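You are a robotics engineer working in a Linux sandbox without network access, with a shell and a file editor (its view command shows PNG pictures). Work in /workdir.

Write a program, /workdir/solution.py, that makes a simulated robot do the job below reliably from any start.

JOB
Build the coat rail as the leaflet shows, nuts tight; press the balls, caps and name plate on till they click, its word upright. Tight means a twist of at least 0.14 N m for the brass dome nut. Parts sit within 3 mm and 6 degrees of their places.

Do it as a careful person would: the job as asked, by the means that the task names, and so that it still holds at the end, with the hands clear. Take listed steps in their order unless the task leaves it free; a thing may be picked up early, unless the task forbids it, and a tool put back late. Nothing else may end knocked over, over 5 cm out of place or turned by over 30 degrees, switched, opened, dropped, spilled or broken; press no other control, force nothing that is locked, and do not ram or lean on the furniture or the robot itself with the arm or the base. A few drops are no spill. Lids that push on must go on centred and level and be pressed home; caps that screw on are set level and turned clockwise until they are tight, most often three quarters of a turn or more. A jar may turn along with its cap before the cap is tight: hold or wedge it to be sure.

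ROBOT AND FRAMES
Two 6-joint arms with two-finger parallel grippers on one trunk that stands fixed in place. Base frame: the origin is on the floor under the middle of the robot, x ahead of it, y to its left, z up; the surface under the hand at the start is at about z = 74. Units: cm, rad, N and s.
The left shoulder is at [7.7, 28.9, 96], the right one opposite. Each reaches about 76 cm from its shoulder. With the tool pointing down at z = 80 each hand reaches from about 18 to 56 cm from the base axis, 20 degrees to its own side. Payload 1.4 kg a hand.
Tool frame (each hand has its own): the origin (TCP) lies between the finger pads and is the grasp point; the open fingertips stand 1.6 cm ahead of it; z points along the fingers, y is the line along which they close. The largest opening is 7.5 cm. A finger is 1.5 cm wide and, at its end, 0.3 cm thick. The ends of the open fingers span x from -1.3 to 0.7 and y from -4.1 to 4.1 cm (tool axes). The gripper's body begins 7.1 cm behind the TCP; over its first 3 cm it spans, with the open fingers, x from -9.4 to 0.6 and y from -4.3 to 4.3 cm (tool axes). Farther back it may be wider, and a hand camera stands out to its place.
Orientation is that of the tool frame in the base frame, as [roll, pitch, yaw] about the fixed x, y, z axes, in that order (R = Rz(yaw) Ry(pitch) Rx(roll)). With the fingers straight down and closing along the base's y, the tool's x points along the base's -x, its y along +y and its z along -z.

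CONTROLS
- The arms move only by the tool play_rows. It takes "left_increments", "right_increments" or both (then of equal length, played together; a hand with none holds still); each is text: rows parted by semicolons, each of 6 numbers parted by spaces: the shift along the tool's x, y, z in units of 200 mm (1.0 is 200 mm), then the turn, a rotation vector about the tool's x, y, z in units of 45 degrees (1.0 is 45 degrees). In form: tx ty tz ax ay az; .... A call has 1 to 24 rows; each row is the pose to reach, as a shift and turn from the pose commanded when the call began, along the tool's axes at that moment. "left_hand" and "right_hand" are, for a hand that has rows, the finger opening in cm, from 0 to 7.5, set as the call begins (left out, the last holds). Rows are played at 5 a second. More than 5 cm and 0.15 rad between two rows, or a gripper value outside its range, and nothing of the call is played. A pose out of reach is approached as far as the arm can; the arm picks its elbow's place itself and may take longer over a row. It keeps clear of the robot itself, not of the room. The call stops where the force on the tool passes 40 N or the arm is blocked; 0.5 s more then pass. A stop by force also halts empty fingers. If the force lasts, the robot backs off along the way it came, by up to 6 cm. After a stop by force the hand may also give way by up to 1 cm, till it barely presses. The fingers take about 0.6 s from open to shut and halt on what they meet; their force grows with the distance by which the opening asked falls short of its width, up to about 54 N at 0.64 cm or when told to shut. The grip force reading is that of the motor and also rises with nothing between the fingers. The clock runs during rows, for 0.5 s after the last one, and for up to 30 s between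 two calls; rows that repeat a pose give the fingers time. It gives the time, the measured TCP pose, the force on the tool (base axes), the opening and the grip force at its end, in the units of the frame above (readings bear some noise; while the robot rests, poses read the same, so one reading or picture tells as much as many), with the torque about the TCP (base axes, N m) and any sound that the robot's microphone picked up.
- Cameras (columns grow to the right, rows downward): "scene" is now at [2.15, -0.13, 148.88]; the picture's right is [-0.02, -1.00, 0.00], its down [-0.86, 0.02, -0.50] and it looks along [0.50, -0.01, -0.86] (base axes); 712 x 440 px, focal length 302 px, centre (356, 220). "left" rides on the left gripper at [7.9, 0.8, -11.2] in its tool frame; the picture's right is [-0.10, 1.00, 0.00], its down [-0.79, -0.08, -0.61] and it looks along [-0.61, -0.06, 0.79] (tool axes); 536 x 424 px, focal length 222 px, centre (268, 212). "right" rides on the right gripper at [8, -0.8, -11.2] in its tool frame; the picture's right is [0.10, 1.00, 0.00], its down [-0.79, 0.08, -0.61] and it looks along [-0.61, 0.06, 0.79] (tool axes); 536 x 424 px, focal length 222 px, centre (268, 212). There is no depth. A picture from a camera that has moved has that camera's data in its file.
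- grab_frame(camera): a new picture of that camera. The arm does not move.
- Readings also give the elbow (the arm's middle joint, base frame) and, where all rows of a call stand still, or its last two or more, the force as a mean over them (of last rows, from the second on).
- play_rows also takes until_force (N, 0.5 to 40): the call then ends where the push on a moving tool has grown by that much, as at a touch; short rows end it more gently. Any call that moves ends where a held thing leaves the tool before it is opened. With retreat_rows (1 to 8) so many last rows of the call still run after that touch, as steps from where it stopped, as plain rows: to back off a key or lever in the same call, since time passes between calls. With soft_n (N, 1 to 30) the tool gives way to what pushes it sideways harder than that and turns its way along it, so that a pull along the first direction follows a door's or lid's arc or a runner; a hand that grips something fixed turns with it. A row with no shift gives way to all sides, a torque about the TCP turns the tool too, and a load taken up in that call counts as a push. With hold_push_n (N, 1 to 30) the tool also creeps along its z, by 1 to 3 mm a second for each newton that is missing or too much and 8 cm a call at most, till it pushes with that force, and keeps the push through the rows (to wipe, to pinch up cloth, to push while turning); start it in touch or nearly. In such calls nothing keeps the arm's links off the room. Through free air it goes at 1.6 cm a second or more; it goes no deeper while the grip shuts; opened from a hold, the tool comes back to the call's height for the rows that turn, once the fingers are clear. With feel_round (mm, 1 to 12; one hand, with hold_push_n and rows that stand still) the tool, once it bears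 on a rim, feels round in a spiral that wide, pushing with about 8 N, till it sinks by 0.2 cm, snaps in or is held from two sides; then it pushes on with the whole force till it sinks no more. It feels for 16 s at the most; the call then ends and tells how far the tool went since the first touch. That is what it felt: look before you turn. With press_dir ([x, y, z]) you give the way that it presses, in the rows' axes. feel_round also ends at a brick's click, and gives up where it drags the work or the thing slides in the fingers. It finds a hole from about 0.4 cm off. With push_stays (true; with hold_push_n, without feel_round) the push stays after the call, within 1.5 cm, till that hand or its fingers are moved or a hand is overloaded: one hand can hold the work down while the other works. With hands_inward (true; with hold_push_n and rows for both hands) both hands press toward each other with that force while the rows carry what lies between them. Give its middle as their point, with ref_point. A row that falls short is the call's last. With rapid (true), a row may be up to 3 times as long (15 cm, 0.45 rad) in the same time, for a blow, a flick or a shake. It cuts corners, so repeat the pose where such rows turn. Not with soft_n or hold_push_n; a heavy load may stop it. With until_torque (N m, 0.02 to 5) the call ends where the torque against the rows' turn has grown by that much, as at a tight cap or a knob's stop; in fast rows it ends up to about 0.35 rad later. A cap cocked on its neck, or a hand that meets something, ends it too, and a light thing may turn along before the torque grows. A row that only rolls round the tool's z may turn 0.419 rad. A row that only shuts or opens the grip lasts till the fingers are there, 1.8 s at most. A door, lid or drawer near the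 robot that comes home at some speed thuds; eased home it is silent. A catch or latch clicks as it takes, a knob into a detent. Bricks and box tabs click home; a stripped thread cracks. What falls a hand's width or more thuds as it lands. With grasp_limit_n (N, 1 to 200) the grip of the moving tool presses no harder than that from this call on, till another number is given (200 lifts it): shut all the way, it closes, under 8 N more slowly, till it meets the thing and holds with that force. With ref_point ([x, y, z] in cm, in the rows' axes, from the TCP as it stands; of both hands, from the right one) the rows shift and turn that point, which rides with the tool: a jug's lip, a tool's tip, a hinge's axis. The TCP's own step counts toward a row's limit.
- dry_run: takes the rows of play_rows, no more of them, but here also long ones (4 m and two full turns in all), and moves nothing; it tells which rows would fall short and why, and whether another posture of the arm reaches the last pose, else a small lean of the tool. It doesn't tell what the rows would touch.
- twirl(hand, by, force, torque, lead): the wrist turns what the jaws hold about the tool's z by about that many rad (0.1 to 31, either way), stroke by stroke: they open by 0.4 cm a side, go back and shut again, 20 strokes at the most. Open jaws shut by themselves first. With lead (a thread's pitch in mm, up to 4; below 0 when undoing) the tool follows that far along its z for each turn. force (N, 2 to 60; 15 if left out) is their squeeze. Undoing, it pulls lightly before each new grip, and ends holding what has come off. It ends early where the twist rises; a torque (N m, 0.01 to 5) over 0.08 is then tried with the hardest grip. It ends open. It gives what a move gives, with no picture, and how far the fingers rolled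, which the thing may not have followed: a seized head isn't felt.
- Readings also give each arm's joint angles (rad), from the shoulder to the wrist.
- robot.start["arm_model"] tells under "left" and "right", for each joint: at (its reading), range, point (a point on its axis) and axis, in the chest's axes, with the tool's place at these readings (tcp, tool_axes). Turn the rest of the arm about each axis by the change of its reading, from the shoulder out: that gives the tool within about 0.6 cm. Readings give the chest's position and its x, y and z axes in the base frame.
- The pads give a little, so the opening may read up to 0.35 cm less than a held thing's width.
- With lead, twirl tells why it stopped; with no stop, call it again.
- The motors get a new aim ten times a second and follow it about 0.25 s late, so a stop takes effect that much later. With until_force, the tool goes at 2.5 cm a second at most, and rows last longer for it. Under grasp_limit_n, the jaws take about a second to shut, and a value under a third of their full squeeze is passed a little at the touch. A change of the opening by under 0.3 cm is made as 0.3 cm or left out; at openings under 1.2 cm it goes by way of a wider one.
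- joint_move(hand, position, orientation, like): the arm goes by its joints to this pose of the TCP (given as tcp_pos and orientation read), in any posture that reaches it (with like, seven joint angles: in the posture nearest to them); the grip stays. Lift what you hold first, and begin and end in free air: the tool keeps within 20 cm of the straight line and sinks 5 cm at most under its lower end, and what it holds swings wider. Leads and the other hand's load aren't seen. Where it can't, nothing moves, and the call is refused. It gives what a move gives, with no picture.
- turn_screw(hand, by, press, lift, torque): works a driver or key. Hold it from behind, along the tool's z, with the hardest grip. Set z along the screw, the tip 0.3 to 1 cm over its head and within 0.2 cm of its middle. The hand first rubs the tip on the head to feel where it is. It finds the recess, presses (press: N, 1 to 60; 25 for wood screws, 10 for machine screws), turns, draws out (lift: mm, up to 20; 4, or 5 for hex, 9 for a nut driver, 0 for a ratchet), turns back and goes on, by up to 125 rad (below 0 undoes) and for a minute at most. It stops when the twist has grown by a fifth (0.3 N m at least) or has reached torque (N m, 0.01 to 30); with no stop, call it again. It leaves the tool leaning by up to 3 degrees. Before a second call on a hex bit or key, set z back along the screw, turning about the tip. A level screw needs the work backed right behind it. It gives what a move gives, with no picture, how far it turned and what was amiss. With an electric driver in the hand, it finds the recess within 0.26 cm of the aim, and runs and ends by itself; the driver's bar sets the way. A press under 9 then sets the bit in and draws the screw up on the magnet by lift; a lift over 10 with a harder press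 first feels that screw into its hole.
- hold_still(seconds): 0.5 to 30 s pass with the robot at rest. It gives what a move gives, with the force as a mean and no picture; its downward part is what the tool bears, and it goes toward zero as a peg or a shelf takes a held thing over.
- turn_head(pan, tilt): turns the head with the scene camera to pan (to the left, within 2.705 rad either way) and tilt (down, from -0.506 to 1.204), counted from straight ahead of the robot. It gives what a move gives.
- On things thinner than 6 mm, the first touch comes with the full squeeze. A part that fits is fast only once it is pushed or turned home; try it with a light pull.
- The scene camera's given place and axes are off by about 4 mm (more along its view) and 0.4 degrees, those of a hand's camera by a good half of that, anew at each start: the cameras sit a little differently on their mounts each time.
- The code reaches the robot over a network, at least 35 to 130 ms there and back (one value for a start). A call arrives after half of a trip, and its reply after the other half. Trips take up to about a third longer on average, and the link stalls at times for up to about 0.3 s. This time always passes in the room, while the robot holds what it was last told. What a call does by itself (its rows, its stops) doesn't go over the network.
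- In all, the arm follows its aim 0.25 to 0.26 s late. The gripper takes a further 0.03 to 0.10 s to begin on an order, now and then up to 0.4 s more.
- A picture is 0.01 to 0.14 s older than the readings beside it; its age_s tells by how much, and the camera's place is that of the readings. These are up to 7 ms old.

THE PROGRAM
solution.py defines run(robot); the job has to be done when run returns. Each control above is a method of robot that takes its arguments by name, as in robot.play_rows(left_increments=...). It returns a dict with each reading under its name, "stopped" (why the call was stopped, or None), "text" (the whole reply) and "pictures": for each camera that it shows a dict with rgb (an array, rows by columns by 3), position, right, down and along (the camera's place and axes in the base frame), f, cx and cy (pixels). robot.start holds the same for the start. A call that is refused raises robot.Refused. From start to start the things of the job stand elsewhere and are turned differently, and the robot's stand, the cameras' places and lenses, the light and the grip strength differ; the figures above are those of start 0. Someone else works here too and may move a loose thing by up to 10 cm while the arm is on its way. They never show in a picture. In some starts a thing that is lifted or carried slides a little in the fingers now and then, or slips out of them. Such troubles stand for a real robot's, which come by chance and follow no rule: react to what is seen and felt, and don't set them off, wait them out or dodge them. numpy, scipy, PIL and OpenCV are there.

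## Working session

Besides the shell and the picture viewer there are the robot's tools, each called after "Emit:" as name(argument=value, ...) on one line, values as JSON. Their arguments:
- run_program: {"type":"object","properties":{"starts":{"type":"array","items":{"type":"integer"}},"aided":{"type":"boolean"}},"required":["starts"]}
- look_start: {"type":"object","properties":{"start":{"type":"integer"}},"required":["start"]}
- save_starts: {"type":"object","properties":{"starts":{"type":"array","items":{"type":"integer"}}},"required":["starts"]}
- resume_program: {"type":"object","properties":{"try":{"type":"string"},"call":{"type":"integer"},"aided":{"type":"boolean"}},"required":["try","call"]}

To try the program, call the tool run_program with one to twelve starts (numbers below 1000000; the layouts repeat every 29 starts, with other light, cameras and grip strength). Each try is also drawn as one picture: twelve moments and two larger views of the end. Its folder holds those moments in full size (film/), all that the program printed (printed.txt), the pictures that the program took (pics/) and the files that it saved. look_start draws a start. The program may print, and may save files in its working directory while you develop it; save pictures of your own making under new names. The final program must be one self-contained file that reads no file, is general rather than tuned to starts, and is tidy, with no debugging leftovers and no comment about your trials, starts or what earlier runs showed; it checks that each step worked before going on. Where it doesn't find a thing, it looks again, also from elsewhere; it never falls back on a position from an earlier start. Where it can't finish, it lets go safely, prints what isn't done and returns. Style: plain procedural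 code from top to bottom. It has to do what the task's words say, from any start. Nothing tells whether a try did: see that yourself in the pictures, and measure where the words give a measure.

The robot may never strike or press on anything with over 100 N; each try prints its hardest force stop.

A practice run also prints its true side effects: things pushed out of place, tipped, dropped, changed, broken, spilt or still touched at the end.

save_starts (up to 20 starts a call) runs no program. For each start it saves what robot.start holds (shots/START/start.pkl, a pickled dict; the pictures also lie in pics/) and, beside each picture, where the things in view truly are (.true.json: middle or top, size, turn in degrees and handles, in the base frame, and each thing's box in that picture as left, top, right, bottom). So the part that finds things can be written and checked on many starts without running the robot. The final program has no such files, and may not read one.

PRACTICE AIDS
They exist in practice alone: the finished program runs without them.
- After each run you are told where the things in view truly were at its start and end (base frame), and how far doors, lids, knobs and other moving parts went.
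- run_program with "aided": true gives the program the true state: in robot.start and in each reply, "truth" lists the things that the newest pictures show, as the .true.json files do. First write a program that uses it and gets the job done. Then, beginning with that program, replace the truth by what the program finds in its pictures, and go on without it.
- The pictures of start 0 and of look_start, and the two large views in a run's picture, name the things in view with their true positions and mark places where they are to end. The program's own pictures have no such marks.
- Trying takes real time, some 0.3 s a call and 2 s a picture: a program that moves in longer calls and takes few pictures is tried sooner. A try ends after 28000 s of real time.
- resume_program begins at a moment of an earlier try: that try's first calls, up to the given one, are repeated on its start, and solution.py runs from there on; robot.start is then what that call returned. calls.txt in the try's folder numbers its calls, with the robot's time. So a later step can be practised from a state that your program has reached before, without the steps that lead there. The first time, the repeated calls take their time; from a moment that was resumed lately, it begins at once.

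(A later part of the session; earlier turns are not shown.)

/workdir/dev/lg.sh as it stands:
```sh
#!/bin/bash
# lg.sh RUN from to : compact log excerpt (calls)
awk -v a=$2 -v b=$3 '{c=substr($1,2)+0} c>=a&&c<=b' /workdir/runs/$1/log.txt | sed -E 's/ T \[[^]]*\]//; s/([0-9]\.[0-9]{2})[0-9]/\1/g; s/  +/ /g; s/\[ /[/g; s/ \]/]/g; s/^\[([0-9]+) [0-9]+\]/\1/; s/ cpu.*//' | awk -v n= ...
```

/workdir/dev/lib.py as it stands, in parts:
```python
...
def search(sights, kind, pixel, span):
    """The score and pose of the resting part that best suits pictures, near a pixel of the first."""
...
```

```bash
cd /workdir/dev; cat m8_examine.py m5_fit.py m4_colour.py m2_vision.py
```

```text
# ------------------------------------------------- measuring a part closely

# The name plate's lettering, a sign to the millimetre.
WORD = np.pad([[".+#".index(sign) for sign in row] for row in """
.++++....++#++...+++#+..++#++++..+##+.
+#####..+#####+..+####+.+#####++#####+
##++##+.###+##+..+####+.+####+.+##+###
##..+#+.##+.+##..+####+...##+..+#+.+##
##..+#+.##+.+##..+#+##+...##+..+##+...
##..+++.##+.+##..##++##...##+..+###+..
##......##+.+##..##++##...##+...+###+.
##......##+.+##..##.+##...##+....+###.
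##..+...##+.+##..##..##...##+.....+###
##..##+.##+.+##..##..##...##+..+++.+##
##..##+.##+.+##.+######+..##+..+##..##
##..##+.##+.+##.+######+..##+..+##..##
###+##+.+##+##+.+##..##+..##+..+##+###
+#####..+#####+.+##..##+..##+...#####+
.++++.....+#+...+++..+++..+++....+##+.
""".split()], ((1, 1), (2, 2))).ravel()
WORD_SPOTS = -level_grid(pose([0, 0, -1.0]), 0.8, 2.05, 0.1).reshape(-1, 3)


def word_misses(view, t):
    """How a picture differs from the lettering for poses of the name plate; 2 in squares is no likeness."""
    pixels = project(view, apply(t, WORD_SPOTS))
    free = sample(view.free, pixels, cv2.INTER_NEAREST)[0]
    seen, wanted = (unit(free * (x - (free * x).sum(-1, keepdims=True) / max(free.sum(), 1)))
                    for x in (sample(view.colours[..., 1].copy(), pixels), -WORD))
    return seen - wanted


def fit_word(view, t, span):
    """Moves the name plate in its own plane till its lettering lies on that in a picture."""
    x, steps = np.zeros(3), np.diag([0.04, 0.04, 0.02])

    def moved(x):
        return t @ pose(x * [1, 1, 0], rot(2, x[..., 2]))

    for yaw in (0, -0.07, 0.07):
        tries = np.r_[[x], level_grid(pose([0, 0, yaw]), span, span, 0.12).reshape(-1, 3)]
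        x = tries[(word_misses(view, moved(tries)) ** 2).sum(1).argmin()]
    for _ in range(5):
        misses = word_misses(view, moved(x + np.r_[0 * steps[:1], steps, -steps]))
        slopes = (misses[1:4] - misses[4:]) / (2 * steps.sum(1, keepdims=True))
        x = x - np.linalg.solve(slopes @ slopes.T + np.eye(3), slopes @ misses[0])
    return moved(x), 1 - (misses[0] ** 2).sum() / 2


def find_word(views, t):
    """The name plate's pose near this one, by its lettering, and how well that shows in each picture."""
    ways = [[fit_word(view, t @ pose(axes=rot(2, yaw)), 0.6) for view in views] for yaw in (0, np.pi)]
    poses, quality = map(np.array, zip(*max(ways, key=lambda fits: sum(q for _, q in fits))))
    weights = ramp(quality, 0.5, 0.8) + 1e-6
    centres = apply(poses, UP)
    sights = unit(centres - [view.pose[:3, 3] for view in views])
    across = weights[:, None, None] * (1.002 * np.eye(3) - sights[:, None] * sights[..., None])
    centre = np.linalg.solve(across.sum(0), (across @ centres[..., None]).sum(0))[:, 0]
    axes = Rotation.from_matrix(poses[:, :3, :3]).mean(weights).as_matrix()
    return pose(centre - axes[:, 2], axes), quality


def outline(part):
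    return [("china" if part.kind in ("ball", "name") else material(part), SHAPES[part.kind])]


def tilted(kind, middle, axis):
    """The pose of a round part with this middle and axis; its y axis lies level."""
    axes = rot(2, np.arctan2(axis[1], axis[0])) @ rot(1, np.arctan2(np.hypot(*axis[:2]), axis[2]))
    return pose(middle - axes @ MIDDLE[kind], axes)


def directions(n):
    """Evenly spread unit vectors, from straight up to straight down."""
    z, around = np.linspace(1, -1, n), np.arange(n) * 2.39996
    return np.c_[np.sqrt(1 - z * z) * np.cos(around), np.sqrt(1 - z * z) * np.sin(around), z]


def find_hole(views, middle):
    """How plainly a ball shows its hole, and the direction from there to its top."""
    axes = directions(900)
    poses = np.array([tilted("ball", middle, axis) for axis in axes])
    total, weight = 0, 0.3
    for view in views:
        inner, outer = (sample(view.colours[..., 1].copy(), project(view, apply(poses, lathe(ring, n=8))))
                        for ring in ([(0.06, 0), (0.16, 0)], [(0.5, 0)]))
        facing = ramp(axes @ unit(middle - view.pose[:3, 3]), 0.25, 0.5)
        facing *= sample(view.free, project(view, poses[:, :3, 3]), cv2.INTER_NEAREST)
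        total += facing * (1 - inner.mean(1) / (np.sort(outer)[:, 1] + 0.01))
        weight += facing
    return (total / weight).max(), axes[(total / weight).argmax()]


def locate_round(views, part, t):
    kind = part.kind
    upright, quality = fit(views, outline(part), t, [0.3, 0.3, 0.3, 1e-4, 1e-4, 1e-4])
    middle = apply(upright, MIDDLE[kind])
    plain, axis = find_hole(views, middle) if kind == "ball" else (0, None)
    tries = []
    for axis in [axis] if plain > 0.2 else directions(22):
        swing = 0.05 if plain > 0.2 else 0.3
        tries.append(fit(views, outline(part), tilted(kind, middle, axis), [0.2, 0.2, 0.2, swing, swing, swing], (4, 2.5, 2.5)))
    t, best = max(tries, key=lambda pair: pair[1].mean())
    D.info = plain, quality.mean(), best.mean(), np.degrees(np.arccos(t[2, 2]))
    if plain <= 0.2 and (t[2, 2] > np.cos(0.2) or best.mean() < 1.08 * quality.mean()):
        return upright, quality
    return tilted(kind, apply(t, MIDDLE[kind]), t[:3, 2]), best


def locate(views, part):
    """A part's pose in pictures from a hand, and how well it fits each."""
    kind, middle = part.kind, apply(part.pose, MIDDLE[part.kind])
    name = outline(part)[0][0]
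    sights = [(view, likeness_map(view, name)) for view in views]
    if kind in ROUND:
        return locate_round(views, part, match(sights, kind, tilted(kind, middle, UP), 1.25, 1.75)[1])
    tries = [match(sights, kind, pose(middle, rot(2, yaw)) @ shifted(part.pose, -middle), 1.25, 0.75) for yaw in (0, -0.15, 0.15)]
    if max(score for score, _ in tries) < 0.6:
        tries.append(search(sights, kind, project(views[0], middle), 2.5))
    t = max(tries, key=lambda pair: pair[0])[1]
    lean = 1e-4 if kind == "name" else 0.04
    t, quality = fit(views, outline(part), t, [0.4, 0.4, 0.4, lean, lean, 0.12], (8, 5, 3, 2.5))
    D.info = [round(score, 2) for score, _ in tries]
    return find_word(views, t) if kind == "name" else (t, quality)


# -------------------------------------------------------- fitting outlines

def contour(view, shape, t, spacing=2.0):
    """Spots on a shape's outline: its own points there, their pixels and the outward normals.

    Corners with a fourth number 0 mark an edge that does not show."""
    points, normals, edges = [shape[0][:0]], [np.zeros((0, 2))], []
    for piece in shape:
        pixels = project(view, apply(t, piece[:, :3]))
        if pixels.min() < -300 or pixels.max() > 1000:
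            continue
        order = cv2.convexHull(pixels.astype(np.float32), returnPoints=False)[:, 0]
        order = np.r_[order, order[0]]
        sides = np.diff(pixels[order], axis=0)
        ends = np.r_[0, np.cumsum(np.hypot(*sides.T) + 1e-9)]
        at = np.arange(0.5, ends[-1] / spacing) * spacing
        k = np.searchsorted(ends, at) - 1
        share = ((at - ends[k]) / (ends[k + 1] - ends[k]))[:, None]
        outward = unit(sides @ [[0, -1], [1, 0]])
        points.append(piece[order[k]] * (1 - share) + piece[order[k + 1]] * share)
        normals.append(outward[k])
        edges.append((outward, (outward * pixels[order[:-1]]).sum(1)))
    points, normals = np.concatenate(points), np.concatenate(normals)
    pixels = project(view, apply(t, points[:, :3]))
    keep = sample(view.free, pixels, cv2.INTER_NEAREST) > 0
    if points.shape[1] == 4:
        points, keep = points[:, :3], keep & (points[:, 3] > 0.15)
    for outward, limit in edges if len(edges) > 1 else []:
        keep &= ((pixels + 0.7 * normals) @ outward.T - limit).max(1) > 0
    return points[keep], pixels[keep], normals[keep]


def paint(view, shape, t, margin=0):
    """Mask of the pixels that a shape covers."""
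    mask = np.zeros(view.rgb.shape[:2], np.uint8)
    for piece in shape:
        pixels = project(view, apply(t, piece))
        if pixels.min() > -900:
            cv2.fillConvexPoly(mask, cv2.convexHull(np.round(pixels).astype(np.int32)), 1)
    return cv2.dilate(mask, np.ones((2 * margin + 1,) * 2, np.uint8))


def prepare(view):
    """Adds the balanced colours, and the mask of what the robot leaves free."""
    view.colours = balanced(view)
    view.free = np.pad(np.ones(np.subtract(view.rgb.shape[:2], 6), np.uint8), 3)
    if view.camera != "scene":
        view.free &= 1 - paint(view, finger_shape(view.gap), view.tool, 3)
    else:
        cube = slab(4.5, 4.5, -4.5, 4.5, 4)
        links = [np.r_[cube + a, cube + b] for joints in view.arms for a, b in zip(joints, joints[1:])]
        view.free &= 1 - paint(view, links, np.eye(4))
    return view


def edge_scores(view, material, pixels, normals, reach):
    """How much each offset along the normals looks like the material's border, from 0 to 1."""
    n = int(2 * reach)
    colours = sample(view.colours, pixels[:, None] + np.arange(-n - 6, n + 7)[:, None] / 2 * normals[:, None])
    tones = colours @ np.array([[0.3, 1.2, -1.5], [0.4, 0, 3], [0.3, -1.2, -1.5]], np.float32)
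    step = np.linalg.norm(tones[:, 8:-4] - tones[:, 4:-8], axis=-1)
    step = (step / (0.1 + cv2.dilate(step, np.ones((1, 9))))) ** 2
    like = cv2.blur(likeness(material, colours), (3, 1))
    inside, outside = like[:, 2:-10], like[:, 10:-2]
    return np.arange(-n, n + 1) / 2, step * np.clip(0.25 + 0.75 * inside - 0.5 * outside, 0, 1).astype(np.float32)


def fit(views, models, t, spread, reaches=(6, 3, 2.5), axes=np.eye(3), slack=0.002):
    """Moves a pose till its models' outlines lie on the pictures' edges.

    models lists (material, shape); spread is how far the pose may be off along
    and about the axes.  The first joint's backlash lets each picture be off by
    the angle slack; the angle found is noted as its swivel.  Returns the pose and
    how well it fits in each picture."""
    middle = apply(t, np.concatenate([piece[:, :3] for _, shape in models for piece in shape]).mean(0))
    stiffness = np.r_[spread, np.full(len(views), slack + 1e-6)] ** -2.0
    x = np.zeros(len(stiffness))

    def moved(swivel=0.0, pivot=np.zeros(3)):
        own = pose(middle + axes @ x[:3], turn(axes @ x[3:6])) @ shifted(t, -middle)
        return pose(pivot, rot(2, -swivel)) @ shifted(own, -pivot)

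    for reach in reaches:
        slopes, scores, owners = [], [], []
        for i, view in enumerate(views):
            pivot = arm_base(view.camera) if view.camera in SIDE else np.zeros(3)
            now = moved(x[6 + i], pivot)
            for material, shape in models:
                points, pixels, normals = contour(view, shape, now)
                if len(points):
                    points = apply(now, points)
                    depth = (points - view.pose[:3, 3]) @ view.pose[:3, 2]
                    slope = np.c_[normals * view.f, -((pixels - view.centre) * normals).sum(1)]
                    slope = slope @ view.pose[:3, :3].T / depth[:, None]
                    swivel = np.outer(np.cross(slope, points - pivot)[:, 2], np.eye(len(views))[i])
                    slopes.append(np.c_[slope @ axes, np.cross(points - middle, slope) @ axes, swivel])
                    offsets, score = edge_scores(view, material, pixels, normals, reach)
                    scores.append(score)
                    owners += [i] * len(score)
        if not slopes:
            return t, np.zeros(len(views))
        slopes, scores, change = np.concatenate(slopes), np.concatenate(scores), 0 * x
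        for blur in np.geomspace(reach / 2, max(reach / 6, 0.7), 10):
            weights = scores * np.exp(-0.5 * ((offsets - (slopes @ change)[:, None]) / blur) ** 2) / blur
            change = np.linalg.solve(slopes.T * weights.sum(1) @ slopes + np.diag(stiffness),
                                     slopes.T @ (weights @ offsets) - stiffness * x)
        x = x + change
    for view, swivel in zip(views, x[6:]):
        view.swivel = swivel
    found = sample(scores, np.c_[2 * (slopes @ change - offsets[0]), np.arange(len(scores))])
    return moved(), np.bincount(owners, found, len(views)) / (np.bincount(owners, minlength=len(views)) + 5)


# ----------------------------------------------------------------- colours

# The back plates as the leaflet sets them on the rail, from the left.
PLATES = ("red", "yellow", "green", "blue")


def ramp(x, low, high):
    return np.clip((x - low) / (high - low), 0, 1)


def table_colour(view):
    """The picture's colour of the grey table top."""
    centre = [48, 10, TABLE] if view.camera == "scene" else view.pose[:3, 3] * [1, 1, 0] + [5, 0, TABLE]
    pixels = project(view, level_grid(pose(centre), 20, 45, 0.7))
    seen = sample(unhidden(view), pixels, cv2.INTER_NEAREST) > 0
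    rgb = sample(view.rgb, pixels)[seen].astype(float)
    top = rgb.max(1)
    return np.median(rgb[(top - rgb.min(1) < 0.22 * top) & (top > 65) & (top < 175)], 0)


def balanced(view):
    """The picture with white as neutral and the table's brightness as 1."""
    return (view.rgb / (table_colour(view) * [1.075, 1.03, 1])).astype(np.float32)


def likeness(kind, rgb):
    """How well balanced colours suit a material, from 0 to 1."""
    hue, strength, value = np.moveaxis(cv2.cvtColor(rgb.reshape(1, -1, 3), cv2.COLOR_RGB2HSV).reshape(rgb.shape), -1, 0)
    if kind == "table":
        return ramp(strength, 0.2, 0.14) * ramp(np.abs(value - 1), 0.35, 0.25) * ramp(rgb[..., 2] - rgb[..., 0], 0, 0.03)
    if kind in ("ball", "name"):
        return ramp(strength, 0.2, 0.1) * ramp(value, 1.15, 1.4)
    if kind == "china":
        warm = ramp(rgb[..., 0] - rgb[..., 2], -0.01, 0.04) * ramp(value, 0.55, 0.8)
        return ramp(strength, 0.3, 0.2) * np.maximum(warm, ramp(value, 1.15, 1.4))
    if kind == "steel":
        return ramp(strength, 0.3, 0.18) * ramp(value, 0.3, 0.5)
    if kind == "hook":
        return ramp(value, 0.7, 0.35) * ramp(strength * value, 0.2, 0.12)
    middle, width, least = {"wood": (31, 6, 0.12), "nut": (44, 10, 0.2), "cap": (18, 9, 0.3), "red": (0, 12, 0.25),
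                            "yellow": (44, 8, 0.25), "green": (126, 40, 0.2), "blue": (217, 25, 0.3)}[kind]
    return ramp(np.abs((hue - middle + 180) % 360 - 180), width + 1.5, width - 1.5) * ramp(strength, least, least + 0.1)


# ---------------------------------------------------------------- pictures

GRIPPER_OUTLINE = np.array([[90, 424], [78, 285], [190, 166], [350, 166], [480, 295], [460, 424]])


def head_pose(view, error):
    return pose(view.given[:3, 3] + error[:3], turn(error[3:]) @ view.given[:3, :3])


def grab(camera):
    """A new picture with its camera's true pose."""
    picture = W.robot.grab_frame(camera=camera)["pictures"][camera]
    view = SimpleNamespace(camera=camera, rgb=picture["rgb"], f=picture["f"], swivel=0.0,
                           centre=np.array([picture["cx"], picture["cy"]]) - 0.5)
    if camera == "scene":
        axes = Rotation.from_matrix(np.c_[picture["right"], picture["down"], picture["along"]])
        view.given = pose(picture["position"], axes.as_matrix())
        view.pose = head_pose(view, W.head_error)
        view.arms = [[arm_base(hand), W.reply[hand + "_elbow"], *apply(tool(hand), [-HAND - WRIST * UP, -HAND / 3])]
                     for hand in SIDE]
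    else:
        view.q, view.gap = motors(camera), gap(camera)
        view.tool = true_pose(camera, view.q)
        view.pose = view.tool @ mount(camera)
    return view


def project(view, points):
    """Pixel places of points; those behind the camera land far outside."""
    local = (np.asarray(points, float) - view.pose[:3, 3]) @ view.pose[:3, :3]
    depth = local[..., 2:]
    return np.where(depth > 1, local[..., :2] / np.maximum(depth, 1) * view.f + view.centre, -999.0)


def rays(view, pixels):
    flat = (np.asarray(pixels, float) - view.centre) / view.f
    return unit(flat @ view.pose[:3, :2].T + view.pose[:3, 2])


def at_height(view, pixels, z):
    """Where the rays of these pixels meet a level plane."""
    ray, origin = rays(view, pixels), view.pose[:3, 3]
    return origin + ray * ((z - origin[2]) / np.minimum(ray[..., 2], -1e-3))[..., None]


def sample(image, pixels, method=cv2.INTER_LINEAR):
    """The image's values at these pixel places, 0 outside it."""
    pixels = np.asarray(pixels, np.float32)
    if not pixels.size:
        return np.zeros(pixels.shape[:-1] + image.shape[2:], image.dtype)
    values = cv2.remap(image, pixels.reshape(-1, pixels.shape[-2], 2), None, method)
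    return values.reshape(pixels.shape[:-1] + image.shape[2:])


def level_grid(frame, half_x, half_y, step):
    """Points of a frame's xy plane, with x along the rows and y along the columns."""
    x, y = np.meshgrid(np.arange(-half_x, half_x + step / 2, step),
                       np.arange(-half_y, half_y + step / 2, step), indexing="ij")
    return frame[:3, 3] + x[..., None] * frame[:3, 0] + y[..., None] * frame[:3, 1]


def unhidden(view):
    """Mask of the pixels that the hand's own gripper cannot cover."""
    mask = np.ones(view.rgb.shape[:2], np.uint8)
    if view.camera != "scene":
        cv2.fillPoly(mask, [GRIPPER_OUTLINE], 0)
    return mask
```

```bash
cd /workdir/dev; ./lg.sh 028_start10 800 1080 6 | grep -v "held\|>>" | cut -c1-130 | head -90
```

```text
800 shut 2.18 2.20
805 hover [-0.13 -0.10 2.05] [0.02 -0.00 -0.03] 0.51 yaw 40 pitch 40
807 hover [-0.05 -0.03 1.71] [0.06 -0.02 -0.02] 0.51 yaw 40 pitch 40
809 hover [0.07 0.04 1.38] [0.01 -0.01 -0.05] 0.49 yaw 40 pitch 40
811 hover [0.08 -0.25 0.78] [-0.06 0.21 0.06] 0.50 yaw 40 pitch 40
813 hover [0.06 -0.18 1.60] [-0.08 0.20 0.03] 0.51 yaw 40 pitch 40
815 hover [0.06 -0.00 1.74] [-0.07 0.18 0.01] 0.52 yaw 40 pitch 40
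817 hover [0.12 0.15 1.67] [-0.05 0.09 -0.03] 0.50 yaw 40 pitch 40
819 hover [-0.17 -0.07 0.80] [0.01 0.11 0.06] 0.52 yaw 40 pitch 40
821 hover [0.02 0.08 2.04] [-0.08 0.03 -0.09] 0.50 yaw 40 pitch 40
823 hover [-0.10 -0.02 1.50] [0.03 0.07 0.03] 0.50 yaw 40 pitch 40
825 hover [0.09 0.14 1.65] [0.00 0.03 -0.01] 0.52 yaw 40 pitch 40
827 hover [0.10 0.14 1.32] [0.01 -0.00 -0.04] 0.50 yaw 40 pitch 40
827 CHECKPOINT hover ball 2 call 827
828 work 0 0.20 [0.02 0.11 1.03] F [3. 2.4 -0.2] gap 2.18
834 work 2 0.86 [-0.01 0.17 0.68] F [-4.6 -4.1 3.9] gap 2.18
840 work 7 0.99 [0.19 0.12 0.70] F [-1.4 -1.3 6.8] gap 2.18
846 work 11 1.25 [-0.02 0.38 0.64] F [-0.8 -1.2 7.5] gap 2.18
852 work 17 1.17 [0.24 0.07 0.62] F [-1.8 -0.8 8.6] gap 2.18
858 work 22 1.22 [-0.01 0.42 0.59] F [-4.9 -5.3 6.8] gap 2.18
864 work 28 1.06 [0.10 0.38 0.70] F [1.6 0.4 5.6] gap 2.18
872 hover [-0.17 -0.03 2.03] [0.08 -0.00 0.01] 0.50 yaw 40 pitch 40
874 hover [-0.04 0.06 1.78] [0.07 -0.03 -0.01] 0.50 yaw 40 pitch 40
876 hover [-0.08 0.02 1.43] [0.08 -0.01 0.02] 0.51 yaw 40 pitch 40
878 hover [0.00 0.03 1.14] [0.07 -0.03 -0.01] 0.49 yaw 40 pitch 40
878 CHECKPOINT hover ball 2 call 878
879 work 0 0.20 [-0.03 0.05 1.07] F [0.3 0.2 0.1] gap 2.18
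885 work 2 1.00 [-0.07 0.18 0.64] F [-3.4 -1.6 5.3] gap 2.18
891 work 7 1.05 [0.19 0.1 0.63] F [-1.9 -0.2 8.] gap 2.18
897 work 12 1.18 [-0.02 0.35 0.58] F [-4.7 -4.3 4.9] gap 2.18
903 work 18 1.10 [0.25 0.13 0.68] F [0.5 0.9 6.] gap 2.18
909 work 22 1.36 [0.04 0.41 0.55] F [-5. -4.4 7.3] gap 2.18
915 work 28 1.20 [0.15 0.32 0.71] F [1.6 1. 3.6] gap 2.18
924 hover [-0.15 -0.07 1.84] [0.15 0.02 0.10] 0.51 yaw 40 pitch 40
926 hover [0.02 0.07 1.94] [0.09 -0.05 -0.00] 0.50 yaw 40 pitch 40
928 hover [-0.02 -0.03 1.35] [0.08 0.01 0.02] 0.51 yaw 40 pitch 40
930 hover [-0.15 -0.13 0.93] [0.09 0.01 0.06] 0.49 yaw 40 pitch 40
932 hover [0.11 0.04 2.08] [0.03 0.19 0.12] 0.50 yaw 40 pitch 40
934 hover [0.06 0.02 1.70] [-0.05 0.17 0.00] 0.50 yaw 40 pitch 40
936 hover [0.02 0.01 1.33] [-0.04 0.17 0.01] 0.50 yaw 40 pitch 40
938 hover [-0.07 -0.05 0.94] [-0.03 0.16 0.03] 0.48 yaw 40 pitch 40
938 CHECKPOINT hover ball 2 call 938
939 work 0 0.20 [-0.07 -0.04 0.75] F [-2.3 -2. -0.8] gap 2.18
945 work 3 0.80 [-0.08 0.00 0.59] F [-1.5 -1. 2.9] gap 2.18
951 work 7 1.06 [0.15 -0.13 0.5] F [-6.2 -4.7 6.3] gap 2.18
953 push [0.12 -0.08 0.51] F [-2.6 -1.6 9.3] gap 2.18
954 push [0.13 -0.11 0.45] F [-3.1 -2.3 11.] gap 2.18
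955 push [0.13 -0.11 0.42] F [-3.3 -2. 13.4] gap 2.18
956 push [0.12 -0.10 0.33] F [-4.9 -3.5 14.9] gap 2.18
957 push [0.12 -0.13 0.29] F [-6. -3.8 16.2] gap 2.18
958 push [0.07 -0.1 0.29] F [-6.6 -4.3 16.4] gap 2.18
959 push [0.06 -0.11 0.25] F [-6.7 -4.9 18.9] gap 2.18
960 push [0.04 -0.08 0.16] F [-8.9 -6.8 20.3] gap 2.18
961 push [0.05 -0.10 0.12] F [-8.1 -6.3 21.4] gap 2.18
962 push [0.06 -0.12 0.08] F [-8.6 -5.5 22.4] gap 2.18
965 work 1 0.00 [0.22 -0.08 0.54] F [-2.3 -1.3 8.7] gap 2.18
971 work 6 0.05 [0.44 0.09 0.59] F [-1.6 -1.2 6.4] gap 2.18
977 work 11 0.18 [0.28 0.23 0.56] F [-2.9 -2.6 3.5] gap 2.18
983 work 16 0.15 [0.48 0.04 0.55] F [-2.1 -0.9 9.] gap 2.18
989 work 20 0.25 [0.23 0.29 0.56] F [-3.1 -3.4 3.8] gap 2.18
995 work 25 0.06 [0.51 0.05 0.51] F [-1.4 -1.9 8.6] gap 2.18
1001 work 29 0.24 [0.26 0.31 0.60] F [-2.8 -1.4 2.5] gap 2.18
1005 push [0.39 0.19 0.44] F [-3.4 -1.8 11.1] gap 2.18
1006 push [0.36 0.17 0.40] F [-4. -3.4 13.8] gap 2.18
1007 push [0.33 0.20 0.37] F [-4.8 -2.4 13.9] gap 2.18
1008 push [0.37 0.17 0.32] F [-4.3 -4.5 15.6] gap 2.18
1009 push [0.41 0.07 0.28] F [-5.7 -3.9 17.3] gap 2.18
1010 push [0.40 0.09 0.20] F [-6.7 -5.2 18.2] gap 2.18
1011 push [0.35 0.16 0.14] F [-7.9 -5.5 21.3] gap 2.18
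1012 push [0.27 0.20 0.13] F [-7. -5.6 20.8] gap 2.18
1013 push [0.27 0.18 0.11] F [-7.5 -6.2 20.3] gap 2.18
1014 push [0.28 0.16 0.05] F [-9.6 -8.2 21.4] gap 2.18
1016 TROUBLE the ball does not go on
1017 put [36.5 -49.5 74.] tilt 0 0.00 -1.00 0.00
1021 lower 0.20 [-0.02 0.13 0.18] [-0.9 -0.3 0.2]
1022 lower 0.40 [-0.00 0.15 0.03] [-1.1 -0.3 4.1]
1023 lower 0.60 [0.03 0.23 0.00] [-2.3 -0.4 6.]
1023 landed [0.03 0.22 -0.00] [-2.8 -0.6 5.4]
1035 examine left ball [36.85 -5.81 75.] -> [36.64 -5.91 75.22] tilt 0 yaw 0 [0.63 0.44 0.52]
1035 truth [37.1, -5.9, 75.0] err [-0.46 -0.01 0.23] yaw 15.00 tilt 0
1035 plan left direct 0.17 3.70 yaw 10 pitch 30 [2.2]
1041 rail [0.14 -0.01 -0.05] -0.00 [0.44 0.41 0.64] [0.25 0.32 -0.56]
1041 tip [-2.45 -6.45 6.28] [-0.01 0.00 -0.00] [0.30 0.29 0.19]
1043 over [0.04 0.05 0.01] 0.47
1045 down [-0.04 -0.00 0.09] [-1.6 1.8 0.2]
1046 shut 2.10 2.20
1051 hover [-0.2 -0.09 1.85] [0.00 0.11 -0.03] 0.30 yaw 0 pitch 30
1053 hover [-0.07 -0.07 1.69] [0.04 0.18 -0.02] 0.28 yaw 0 pitch 30
1055 hover [0.02 0.07 1.38] [0.04 0.16 -0.02] 0.31 yaw 0 pitch 30
1057 hover [-0.03 0.11 1.19] [0.05 0.12 -0.00] 0.31 yaw 0 pitch 30
```

```bash
cd /workdir/dev; ./lg.sh 028_start19 80 420 8 | grep -v "held\|hover \[" | cut -c1-130 | head -80
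```

```text
85 rail [0.01 0.07 -0.03] 0.00 [0.42 0.23 0.41] [-1.10 -2.11 2.86]
87 over [0.03 -0.14 0.02] 0.59
89 down [-0.07 -0.00 -0.01] [1.6 0.1 -1.5]
90 shut 1.96 2.05
101 CHECKPOINT hover cap 1 call 101
102 work 0 0.20 [0.09 -0.10 0.60] F [-0.4 -1.3 -0.5] gap 1.96
110 work 5 0.80 [0.19 -0.12 0.31] F [-2.5 -1.1 5.3] gap 1.96
118 work 12 0.93 [0.08 0.11 0.23] F [-1.1 -2.2 5.4] gap 1.95
120 push [0.19 0.11 0.13] F [0.2 0.6 8.3] gap 1.95
121 push [0.18 0.13 0.03] F [-3.9 -2.6 9.5] gap 1.95
122 push [0.20 0.08 -0.00] F [-1.2 -0.9 15.6] gap 1.95
123 push [0.18 0.07 -0.10] F [-1.6 -1.5 18.8] gap 1.94
124 push [0.18 0.06 -0.14] F [-3.7 -1.7 21.8] gap 1.94
125 push [0.17 0.01 -0.19] F [-3.6 -1.5 23.8] gap 1.94
126 push [0.17 -0.03 -0.23] F [-3.3 -1.3 24.6] gap 1.95
127 push [0.17 -0.06 -0.3] F [-5.1 -1.9 26.9] gap 1.94
128 push [0.06 -0.12 -0.52] F [-5.9 -1.7 27.8] gap 1.94
129 push [-0.02 -0.22 -0.81] F [-4.9 -3.1 28.2] gap 1.94
132 work 0 0.20 [0.35 -0.01 0.23] F [-3.2 -1.7 5.3] gap 1.94
140 work 8 0.20 [0.38 -0.05 0.25] F [0.4 1.2 6.8] gap 1.94
148 work 16 0.12 [0.45 -0.06 0.25] F [-0.4 1. 6.9] gap 1.94
156 work 22 0.38 [0.32 0.15 0.20] F [-3. -1.9 8.6] gap 1.94
164 work 29 0.35 [0.27 0.23 0.2] F [-0.8 -2.7 5.6] gap 1.94
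167 push [0.39 -0.00 0.18] F [0.6 -0.3 11.9] gap 1.94
168 push [0.37 -0.01 0.09] F [-1.4 -0.2 15.5] gap 1.94
169 push [0.33 0.03 0.04] F [-2.1 -1.6 19.6] gap 1.94
170 push [0.33 -0.00 0.02] F [-1.9 -1.4 19.3] gap 1.94
171 push [0.34 -0.01 -0.05] F [-3.3 -1.7 24.] gap 1.94
172 push [0.32 -0.01 -0.07] F [-3.5 -2.6 26.3] gap 1.94
173 push [0.31 -0.03 -0.16] F [-5.2 -3. 28.6] gap 1.94
174 push [0.20 -0.12 -0.35] F [-3.5 -2.2 28.7] gap 1.94
175 push [0.1 -0.22 -0.65] F [-5.9 -2.8 29.2] gap 1.94
176 push [0.01 -0.3 -0.81] F [-5.8 -4. 30.1] gap 1.94
187 CHECKPOINT hover cap 1 call 187
188 work 0 0.20 [0.01 0.01 0.84] F [-2. -1.6 -0.5] gap 1.94
196 work 4 1.00 [0.27 0.06 0.30] F [-2.7 -1. 5.3] gap 1.94
204 work 11 1.13 [0.23 0.16 0.28] F [-1.8 -1.9 4.8] gap 1.94
212 work 19 0.97 [0.24 0.12 0.32] F [1. -0.5 2.3] gap 1.94
220 work 26 1.02 [0.39 -0.02 0.32] F [0.9 0.7 5.7] gap 1.94
228 push [0.41 -0.07 0.21] F [0. 0.5 12.4] gap 1.94
229 push [0.38 -0.03 0.17] F [-1.6 -1.6 13.3] gap 1.94
230 push [0.37 -0.05 0.13] F [-1.7 -0.6 16.4] gap 1.94
231 push [0.35 -0.09 0.05] F [-3.1 -0.1 19.7] gap 1.94
232 push [0.30 -0.04 0.01] F [-3.3 -1.7 22.6] gap 1.94
233 push [0.31 -0.06 -0.04] F [-5.8 -1.9 25.8] gap 1.94
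234 push [0.24 -0.07 -0.14] F [-5.5 -2.5 28.7] gap 1.94
235 push [0.16 -0.14 -0.37] F [-5.2 -3.3 28.6] gap 1.93
236 push [0.09 -0.18 -0.56] F [-5.2 -2.3 28.9] gap 1.94
237 push [0.03 -0.26 -0.71] F [-6.9 -2.7 30.8] gap 1.94
240 work 0 0.20 [0.43 -0.04 0.24] F [-0.2 -0.5 9.] gap 1.94
248 work 8 -0.04 [0.50 -0.06 0.36] F [2.4 0.4 7.] gap 1.94
256 work 15 0.01 [0.56 -0.08 0.28] F [-0.8 0. 7.7] gap 1.94
264 work 22 0.06 [0.42 0.09 0.27] F [-2.2 -1.8 7.3] gap 1.94
272 work 29 0.03 [0.36 0.14 0.26] F [-1.8 -2.7 5.2] gap 1.94
275 push [0.52 -0.09 0.20] F [-0.3 -0.4 12.5] gap 1.94
276 push [0.52 -0.08 0.18] F [-1.8 -1.5 14.2] gap 1.94
277 push [0.47 -0.07 0.11] F [-1.7 -1.8 18.] gap 1.94
278 push [0.52 -0.17 0.07] F [-2.9 -1.1 20.2] gap 1.94
279 push [0.47 -0.12 0.01] F [-2.8 -2.5 23.] gap 1.94
280 push [0.48 -0.13 -0.02] F [-3.1 -1.9 25.] gap 1.94
281 push [0.43 -0.16 -0.08] F [-5.3 -2.5 27.] gap 1.94
282 push [0.34 -0.26 -0.35] F [-4.7 -2.7 28.7] gap 1.94
283 push [0.27 -0.27 -0.52] F [-5.2 -2.6 29.6] gap 1.94
284 push [0.16 -0.35 -0.73] F [-5.1 -2.9 29.8] gap 1.94
311 CHECKPOINT hover cap 1 call 311
312 work 0 0.20 [-0.03 0.12 0.82] F [-0.3 0.1 0.8] gap 1.94
320 work 4 0.93 [0.14 0.20 0.29] F [-1.9 -0.9 6.2] gap 1.94
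328 work 11 1.06 [0.08 0.27 0.29] F [0.6 0.2 7.6] gap 1.94
336 work 19 0.90 [0.13 0.26 0.36] F [1.8 0.8 3.3] gap 1.94
344 work 26 1.03 [0.32 -0.00 0.30] F [0.9 0.6 6.4] gap 1.94
352 push [0.29 0.06 0.23] F [-1.5 0.3 12.] gap 1.94
353 push [0.29 0.05 0.17] F [-2.4 -1.5 14.9] gap 1.94
354 push [0.25 0.07 0.12] F [-1.2 -0.1 16.7] gap 1.94
355 push [0.26 0.05 0.08] F [-3. -2.8 19.6] gap 1.94
356 push [0.27 0.03 0.01] F [-3.9 -2.9 23.7] gap 1.94
357 push [0.24 -0.01 -0.01] F [-5. -1.9 26.2] gap 1.94
358 push [0.21 -0.00 -0.13] F [-5.8 -1.9 29.] gap 1.94
359 push [0.09 -0.05 -0.34] F [-5.5 -2.7 27.3] gap 1.94
360 push [0.00 -0.14 -0.64] F [-6.3 -2.7 28.3] gap 1.94
361 push [-0.10 -0.20 -0.75] F [-5.6 -2.3 29.5] gap 1.94
```

```bash
cd /workdir/dev; ./lg.sh 028_start19 405 480 8 | grep -v "held\|hover \[" | cut -c1-130 | head -60; grep -h -B1 "snap" ../runs/028_start1?/log.txt | grep -v "^--" | sed -E 's/ T \[[^]]*\]//' | cut -c1-110 | grep -v ">>" | head -40; cat sv.py
```

```text
405 push [0.28 -0.08 -0.16] F [-5.1 -2.3 27.9] gap 1.94
406 push [0.18 -0.13 -0.41] F [-4.2 -2.3 28.7] gap 1.94
407 push [0.14 -0.20 -0.63] F [-5.2 -2.5 28.9] gap 1.94
408 push [0.03 -0.22 -0.81] F [-5.2 -2.2 30.4] gap 1.94
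410 TROUBLE the cap does not go on
419 examine right cap [49.07 -4.28 77.17] -> [48.92 -4.34 77.22] tilt 0 yaw 0 [0.39 0.43 0.36]
419 plan right direct 0.14 3.55 yaw 60 pitch 20 [2.05]
421 over [-0.10 0.15 0.02] 0.41
423 down [-0.07 -0.02 0.02] [0.7 1.3 1.6]
424 shut 1.96 2.05
425 work 0 0.20 [-0.09 0.10 -0.02] F [-0.8 -0.6 3.7] gap 1.96
428 push [-0.10 0.07 -0.07] F [-0.3 -0.1 9.9] gap 1.96
429 push [-0.13 0.11 -0.16] F [-1.3 -2.3 13.7] gap 1.95
430 >> play_rows {} ['heard: snap']
430 push [-0.16 0.02 -0.29] F [-2.5 -1.5 16.] gap 1.95
439 rail [-0.07 -0.00 0.05] 0.00 [0.29 0.23 0.36] [1.66 0.21 -2.08]
439 check cap 1 [-0.02 -0.00 -0.05] [0.00 -0.01 0.] [0.45 0.36 0.52]
439 CHECKPOINT done cap 1 call 439
448 examine left name [38.80 -9.78 74.5] -> [38.72 -9.59 74.65] tilt 0 yaw 47 [0.94 0.96 0.96]
448 plan left direct 0.07 4.10 yaw -43 pitch 20 [2.6]
454 rail [-0.02 0.04 0.09] -0.00 [0.50 0.51 0.44] [-0.19 -2.17 2.32]
456 over [-0.02 0.01 -0.01] 0.73
458 down [0.02 0.02 0.03] [0.9 -0.1 -0.6]
459 shut 2.48 2.60
470 CHECKPOINT hover name 0 call 470
471 work 0 0.20 [-0.00 -0.14 0.57] F [-0.6 0.1 -0.6] gap 2.48
479 work 5 0.73 [-0.03 -0.28 0.26] F [-0.9 1.6 4.9] gap 2.48
[132 209]    push [-0.243  0.099 -0.225] F [-3.7 -0.2 18.7] gap 1.980
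[380 435]    push [-0.046 -0.068 -0.46 ] F [-1.6  3.3 10.3] gap 2.510
[1081 1341]    push [-0.054  0.304 -0.39 ] F [-6.8  2.3 24.3] gap 2.100
[172 269]    push [ 0.004 -0.042 -0.063] F [-0.9 -1.2 12.1] gap 1.960
[223 338]    push [-0.079 -0.006 -0.314] F [-0.2 -0.9 20.4] gap 2.510
[472 751]    push [ 0.08  -0.199 -0.193] F [-2.7 -0.7 13.9] gap 2.070
[145 254]    push [ 0.045 -0.054 -0.17 ] F [-7.2 -0.8 14.6] gap 1.950
[219 339]    push [-0.221  0.015 -0.283] F [-1.9 -1.7 25.3] gap 5.470
[480 758]    push [-0.148 -0.082 -0.101] F [-1.6 -1.5 21.9] gap 2.060
[111 166]    push [-0.049 -0.077 -0.165] F [-1.  -0.1 14.3] gap 1.960
[177 248]    push [-0.176  0.149 -0.26 ] F [-1.7  0.3 26. ] gap 5.510
[512 778]    push [-0.129  0.133 -0.101] F [-0.3 -0.2 21.5] gap 2.070
[134 222]    push [-0.011 -0.135 -0.136] F [ 1.3  0.1 12. ] gap 1.960
[288 398]    push [-0.065  0.08  -0.188] F [-2.5  1.2 11.5] gap 2.500
[655 952]    push [-0.107  0.112  0.153] F [-2.   1.  12.6] gap 2.060
[117 170]    push [-0.107 -0.222 -0.503] F [-1.9 -1.9 26.9] gap 1.950
[269 317]    push [ 0.011  0.286 -0.225] F [-0.9 -5.2 18.7] gap 2.510
[633 894]    push [-0.08   0.1    0.129] F [1.2 0.1 9.4] gap 2.080
[122 183]    push [ 0.117 -0.142 -0.112] F [-7.1 -0.6 14.4] gap 1.980
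[174 255]    push [-0.048 -0.05  -0.154] F [ 0.1  1.1 17.5] gap 2.510
[472 722]    push [-0.102 -0.013  0.054] F [-1.3 -0.1 10.6] gap 2.050
[130 182]    push [ 0.007 -0.011 -0.352] F [-2.9 -1.4 21.8] gap 1.950
[560 583]    push [ 0.004  0.065 -0.504] F [-3.9  0.9 25.7] gap 5.520
[849 1071]    push [-0.084  0.044  0.018] F [ 1.5 -0.2 14.4] gap 2.070
[107 167]    push [-0.025 -0.045 -0.152] F [-6.2  0.2 16.4] gap 1.940
[178 269]    push [-0.011 -0.013 -0.188] F [-1.1  1.4 14.4] gap 2.510
[435 677]    push [-0.124 -0.007  0.071] F [-0.7 -0.8 10.7] gap 2.070
[429 411]    push [-0.137  0.116 -0.161] F [-1.3 -2.3 13.7] gap 1.950
[603 568]    push [-0.007  0.16  -0.151] F [ 1.   0.5 12.4] gap 2.480
[1099 1231]    push [-0.092  0.042 -0.063] F [-1.1  1.3 13.4] gap 2.040
"""sv.py run tagfilter scale cols [crop x0,y0,x1,y1] : montage of a run's pictures"""
from dv import *
run=sys.argv[1]; sel=sys.argv[2].split(','); sc=float(sys.argv[3]); cols=int(sys.argv[4])
box=[int(a) for a in sys.argv[5].split(',')] if len(sys.argv)>5 else None
ims=[]
for v in load_views(run):
    if sel==['all'] or v.tag in sel or str(v.n) in sel:
        im=v.rgb if box is None else v.rgb[box[1]:box[3],box[0]:box[2]]
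        im=cv2.resize((255*(im/255.)**.75).astype('u1'),None,fx=sc,fy=sc,interpolation=cv2.INTER_CUBIC if sc>1 else cv2.INTER_AREA)
        cv2.putText(im,'%d %s'%(v.n,v.tag),(3,14),0,.5,(255,255,0),1); ims.append(im)
save('a',ims,cols)
```

```bash
cd /workdir/dev; cat > t30.py <<'EOF'
import re,glob,numpy as np
for f in sorted(glob.glob('../runs/028_start*/log.txt')):
    kind=None; seq=[]
    def flush(why):
        global seq
        if seq and kind in('ball','cap','name'):
            w=[s for s in seq if s[0]=='work']; p=[s for s in seq if s[0]=='push']
            first=[s for s in w if s[3]>4][:1]
            i=[k for k,s in enumerate(seq) if s[0]=='push']
            last=seq[i[0]-1] if i else w[-1]
            c=lambda s:'%.2f@%.0f (%.2f %.2f)'%(s[2][2],s[3],s[2][0],s[2][1])
            print(f[16:18] if 0 else f.split('start')[1][:2],kind,'n',len(w),'first',c(first[0]) if first else '-', 'pre',c(last),'end',c(p[-1]) if p else '', why)
        seq=[]
    snap=False
    for l in open(f):
        m=re.search(r'CHECKPOINT hover (\w+)',l)
        if m: flush('SNAP' if snap else ''); kind=m.group(1); snap=False
        if 'snap' in l: snap=True
        if 'CHECKPOINT done' in l or 'TROUBLE' in l: flush('SNAP' if snap else '')
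        m=re.search(r'\]\s+(work|push)[^\[]*\[([^\]]*)\] F \[([^\]]*)\]',l)
        if m: seq.append((m.group(1),0,[float(a) for a in m.group(2).split()],float(m.group(3).split()[2])))
EOF
python3 t30.py | sort -k2,2 -s
```

```text
10 ball n 40 first 0.77@5 (0.02 0.18) pre 0.60@4 (0.04 0.47) end  
10 ball n 41 first 0.69@6 (0.01 0.13) pre 0.54@7 (0.07 0.48) end  
10 ball n 52 first 0.59@8 (0.02 -0.08) pre 0.50@6 (0.15 -0.14) end 0.05@21 (0.28 0.17) 
10 ball n 6 first 0.12@6 (-0.01 0.15) pre 0.12@6 (-0.01 0.15) end -0.49@26 (-0.08 0.29) SNAP
11 ball n 7 first 0.02@5 (0.07 -0.15) pre 0.02@5 (0.07 -0.15) end -0.32@16 (0.05 -0.21) SNAP
12 ball n 6 first 0.15@7 (-0.12 -0.01) pre 0.15@7 (-0.12 -0.01) end -0.24@24 (-0.19 -0.07) SNAP
13 ball n 6 first 0.09@5 (-0.10 0.11) pre 0.09@5 (-0.10 0.11) end -0.21@23 (-0.16 0.17) SNAP
14 ball n 38 first 0.86@8 (-0.01 -0.05) pre 0.81@6 (0.12 0.15) end  
14 ball n 8 first 0.84@4 (0.02 -0.02) pre 0.29@6 (-0.10 0.01) end 0.03@17 (-0.14 0.12) SNAP
15 ball n 36 first 0.78@6 (0.11 -0.03) pre 0.76@4 (0.08 0.04) end  
15 ball n 7 first 0.73@5 (-0.04 -0.02) pre 0.26@5 (-0.10 0.11) end 0.03@12 (-0.12 0.14) SNAP
16 ball n 7 first 0.65@5 (-0.02 0.01) pre 0.13@5 (-0.10 0.02) end -0.07@15 (-0.15 0.01) SNAP
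17 ball n 6 first 0.11@6 (-0.01 0.09) pre 0.11@6 (-0.01 0.09) end -0.10@15 (-0.12 0.04) SNAP
18 ball n 17 first 0.72@5 (0.07 0.05) pre 0.11@6 (-0.14 -0.02) end -0.07@14 (-0.17 0.03) SNAP
19 ball n 10 first 0.66@5 (0.02 -0.04) pre 0.09@6 (-0.06 0.05) end -0.19@14 (-0.07 0.12) SNAP
10 cap n 5 first 0.10@5 (-0.15 0.06) pre 0.10@5 (-0.15 0.06) end -0.29@19 (-0.30 0.09) SNAP
11 cap n 5 first 0.04@7 (-0.01 -0.03) pre 0.04@7 (-0.01 -0.03) end -0.22@13 (-0.02 -0.08) SNAP
12 cap n 3 first 0.23@4 (0.07 -0.07) pre 0.23@4 (0.07 -0.07) end -0.30@16 (0.01 -0.06) SNAP
13 cap n 6 first -0.02@8 (-0.07 0.02) pre -0.02@8 (-0.07 0.02) end -0.30@14 (-0.04 -0.14) SNAP
14 cap n 5 first -0.06@7 (-0.01 -0.12) pre -0.06@7 (-0.01 -0.12) end -0.24@12 (-0.04 -0.11) SNAP
15 cap n 6 first -0.03@7 (-0.01 -0.06) pre -0.03@7 (-0.01 -0.06) end -0.66@29 (-0.23 -0.19) SNAP
16 cap n 5 first -0.01@4 (0.08 0.02) pre -0.01@4 (0.08 0.02) end -0.27@17 (0.05 -0.15) SNAP
17 cap n 6 first -0.09@7 (0.06 -0.01) pre -0.09@7 (0.06 -0.01) end -0.47@22 (-0.03 -0.09) SNAP
18 cap n 5 first 0.02@5 (-0.00 -0.01) pre 0.02@5 (-0.00 -0.01) end -0.25@20 (-0.05 -0.04) SNAP
19 cap n 51 first 0.32@6 (0.11 -0.12) pre 0.23@5 (0.09 0.12) end -0.81@30 (0.01 -0.30) 
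19 cap n 72 first 0.34@7 (0.31 0.06) pre 0.27@6 (0.27 0.19) end -0.74@30 (0.16 -0.35) 
19 cap n 72 first 0.34@5 (0.18 0.10) pre 0.28@7 (0.12 0.34) end -0.82@30 (0.04 -0.23) 
19 cap n 2 first -0.06@7 (-0.09 0.12) pre -0.06@7 (-0.09 0.12) end -0.29@16 (-0.17 0.03) SNAP
10 name n 36 first 0.25@5 (0.02 -0.22) pre -0.04@6 (0.12 -0.52) end -0.35@23 (0.55 -1.13) 
10 name n 59 first 0.25@7 (0.09 -0.25) pre -0.13@6 (-0.24 -0.32) end 0.89@-0 (4.78 -0.96) 
10 name n 7 first 0.09@5 (-0.01 0.09) pre 0.09@5 (-0.01 0.09) end -0.60@11 (-0.12 -0.07) SNAP
11 name n 5 first -0.06@7 (-0.04 -0.04) pre -0.06@7 (-0.04 -0.04) end -0.43@22 (-0.10 0.03) SNAP
12 name n 18 first 0.29@9 (-0.03 -0.06) pre 0.12@5 (-0.14 0.07) end -0.42@28 (-0.19 -0.04) SNAP
13 name n 18 first 0.32@6 (-0.01 0.01) pre 0.10@5 (-0.08 0.09) end -0.42@27 (-0.16 0.10) SNAP
14 name n 70 first 0.25@7 (-0.12 0.03) pre 0.25@7 (-0.05 0.07) end -0.30@15 (-0.06 0.13) SNAP
15 name n 43 first 0.38@4 (-0.11 0.06) pre 0.36@5 (0.23 0.38) end -0.21@28 (-0.17 0.69) 
15 name n 24 first 0.58@6 (0.07 0.16) pre 0.12@6 (0.00 0.32) end -0.30@21 (0.00 0.24) SNAP
16 name n 4 first 0.11@5 (0.01 -0.03) pre 0.11@5 (0.01 -0.03) end -0.29@20 (-0.07 -0.00) SNAP
17 name n 34 first -0.06@4 (-0.05 -0.14) pre -0.06@4 (-0.05 -0.14) end -0.77@28 (-0.30 -0.40) 
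17 name n 42 first -0.22@6 (0.04 -0.41) pre -0.22@6 (0.04 -0.41) end -0.52@28 (-0.33 -0.51) 
17 name n 26 first 0.12@5 (-0.07 -0.20) pre 0.12@5 (-0.07 -0.20) end -0.71@24 (-0.17 -0.30) 
17 name n 53 first 0.22@7 (0.09 -0.04) pre 0.14@5 (0.05 0.12) end -0.85@33 (-0.28 0.25) 
17 name n 32 first 0.15@5 (0.02 -0.12) pre 0.08@6 (-0.01 -0.13) end -0.61@29 (-0.06 0.09) SNAP
18 name n 5 first -0.05@6 (0.01 0.05) pre -0.05@6 (0.01 0.05) end -0.32@20 (-0.10 0.04) SNAP
19 name n 69 first 0.29@5 (-0.02 -0.11) pre 0.26@7 (0.14 -0.20) end -0.78@35 (-0.14 -0.16) 
19 name n 25 first 0.23@8 (0.08 0.02) pre -0.04@4 (0.03 0.18) end -0.26@14 (-0.03 0.09) SNAP
```

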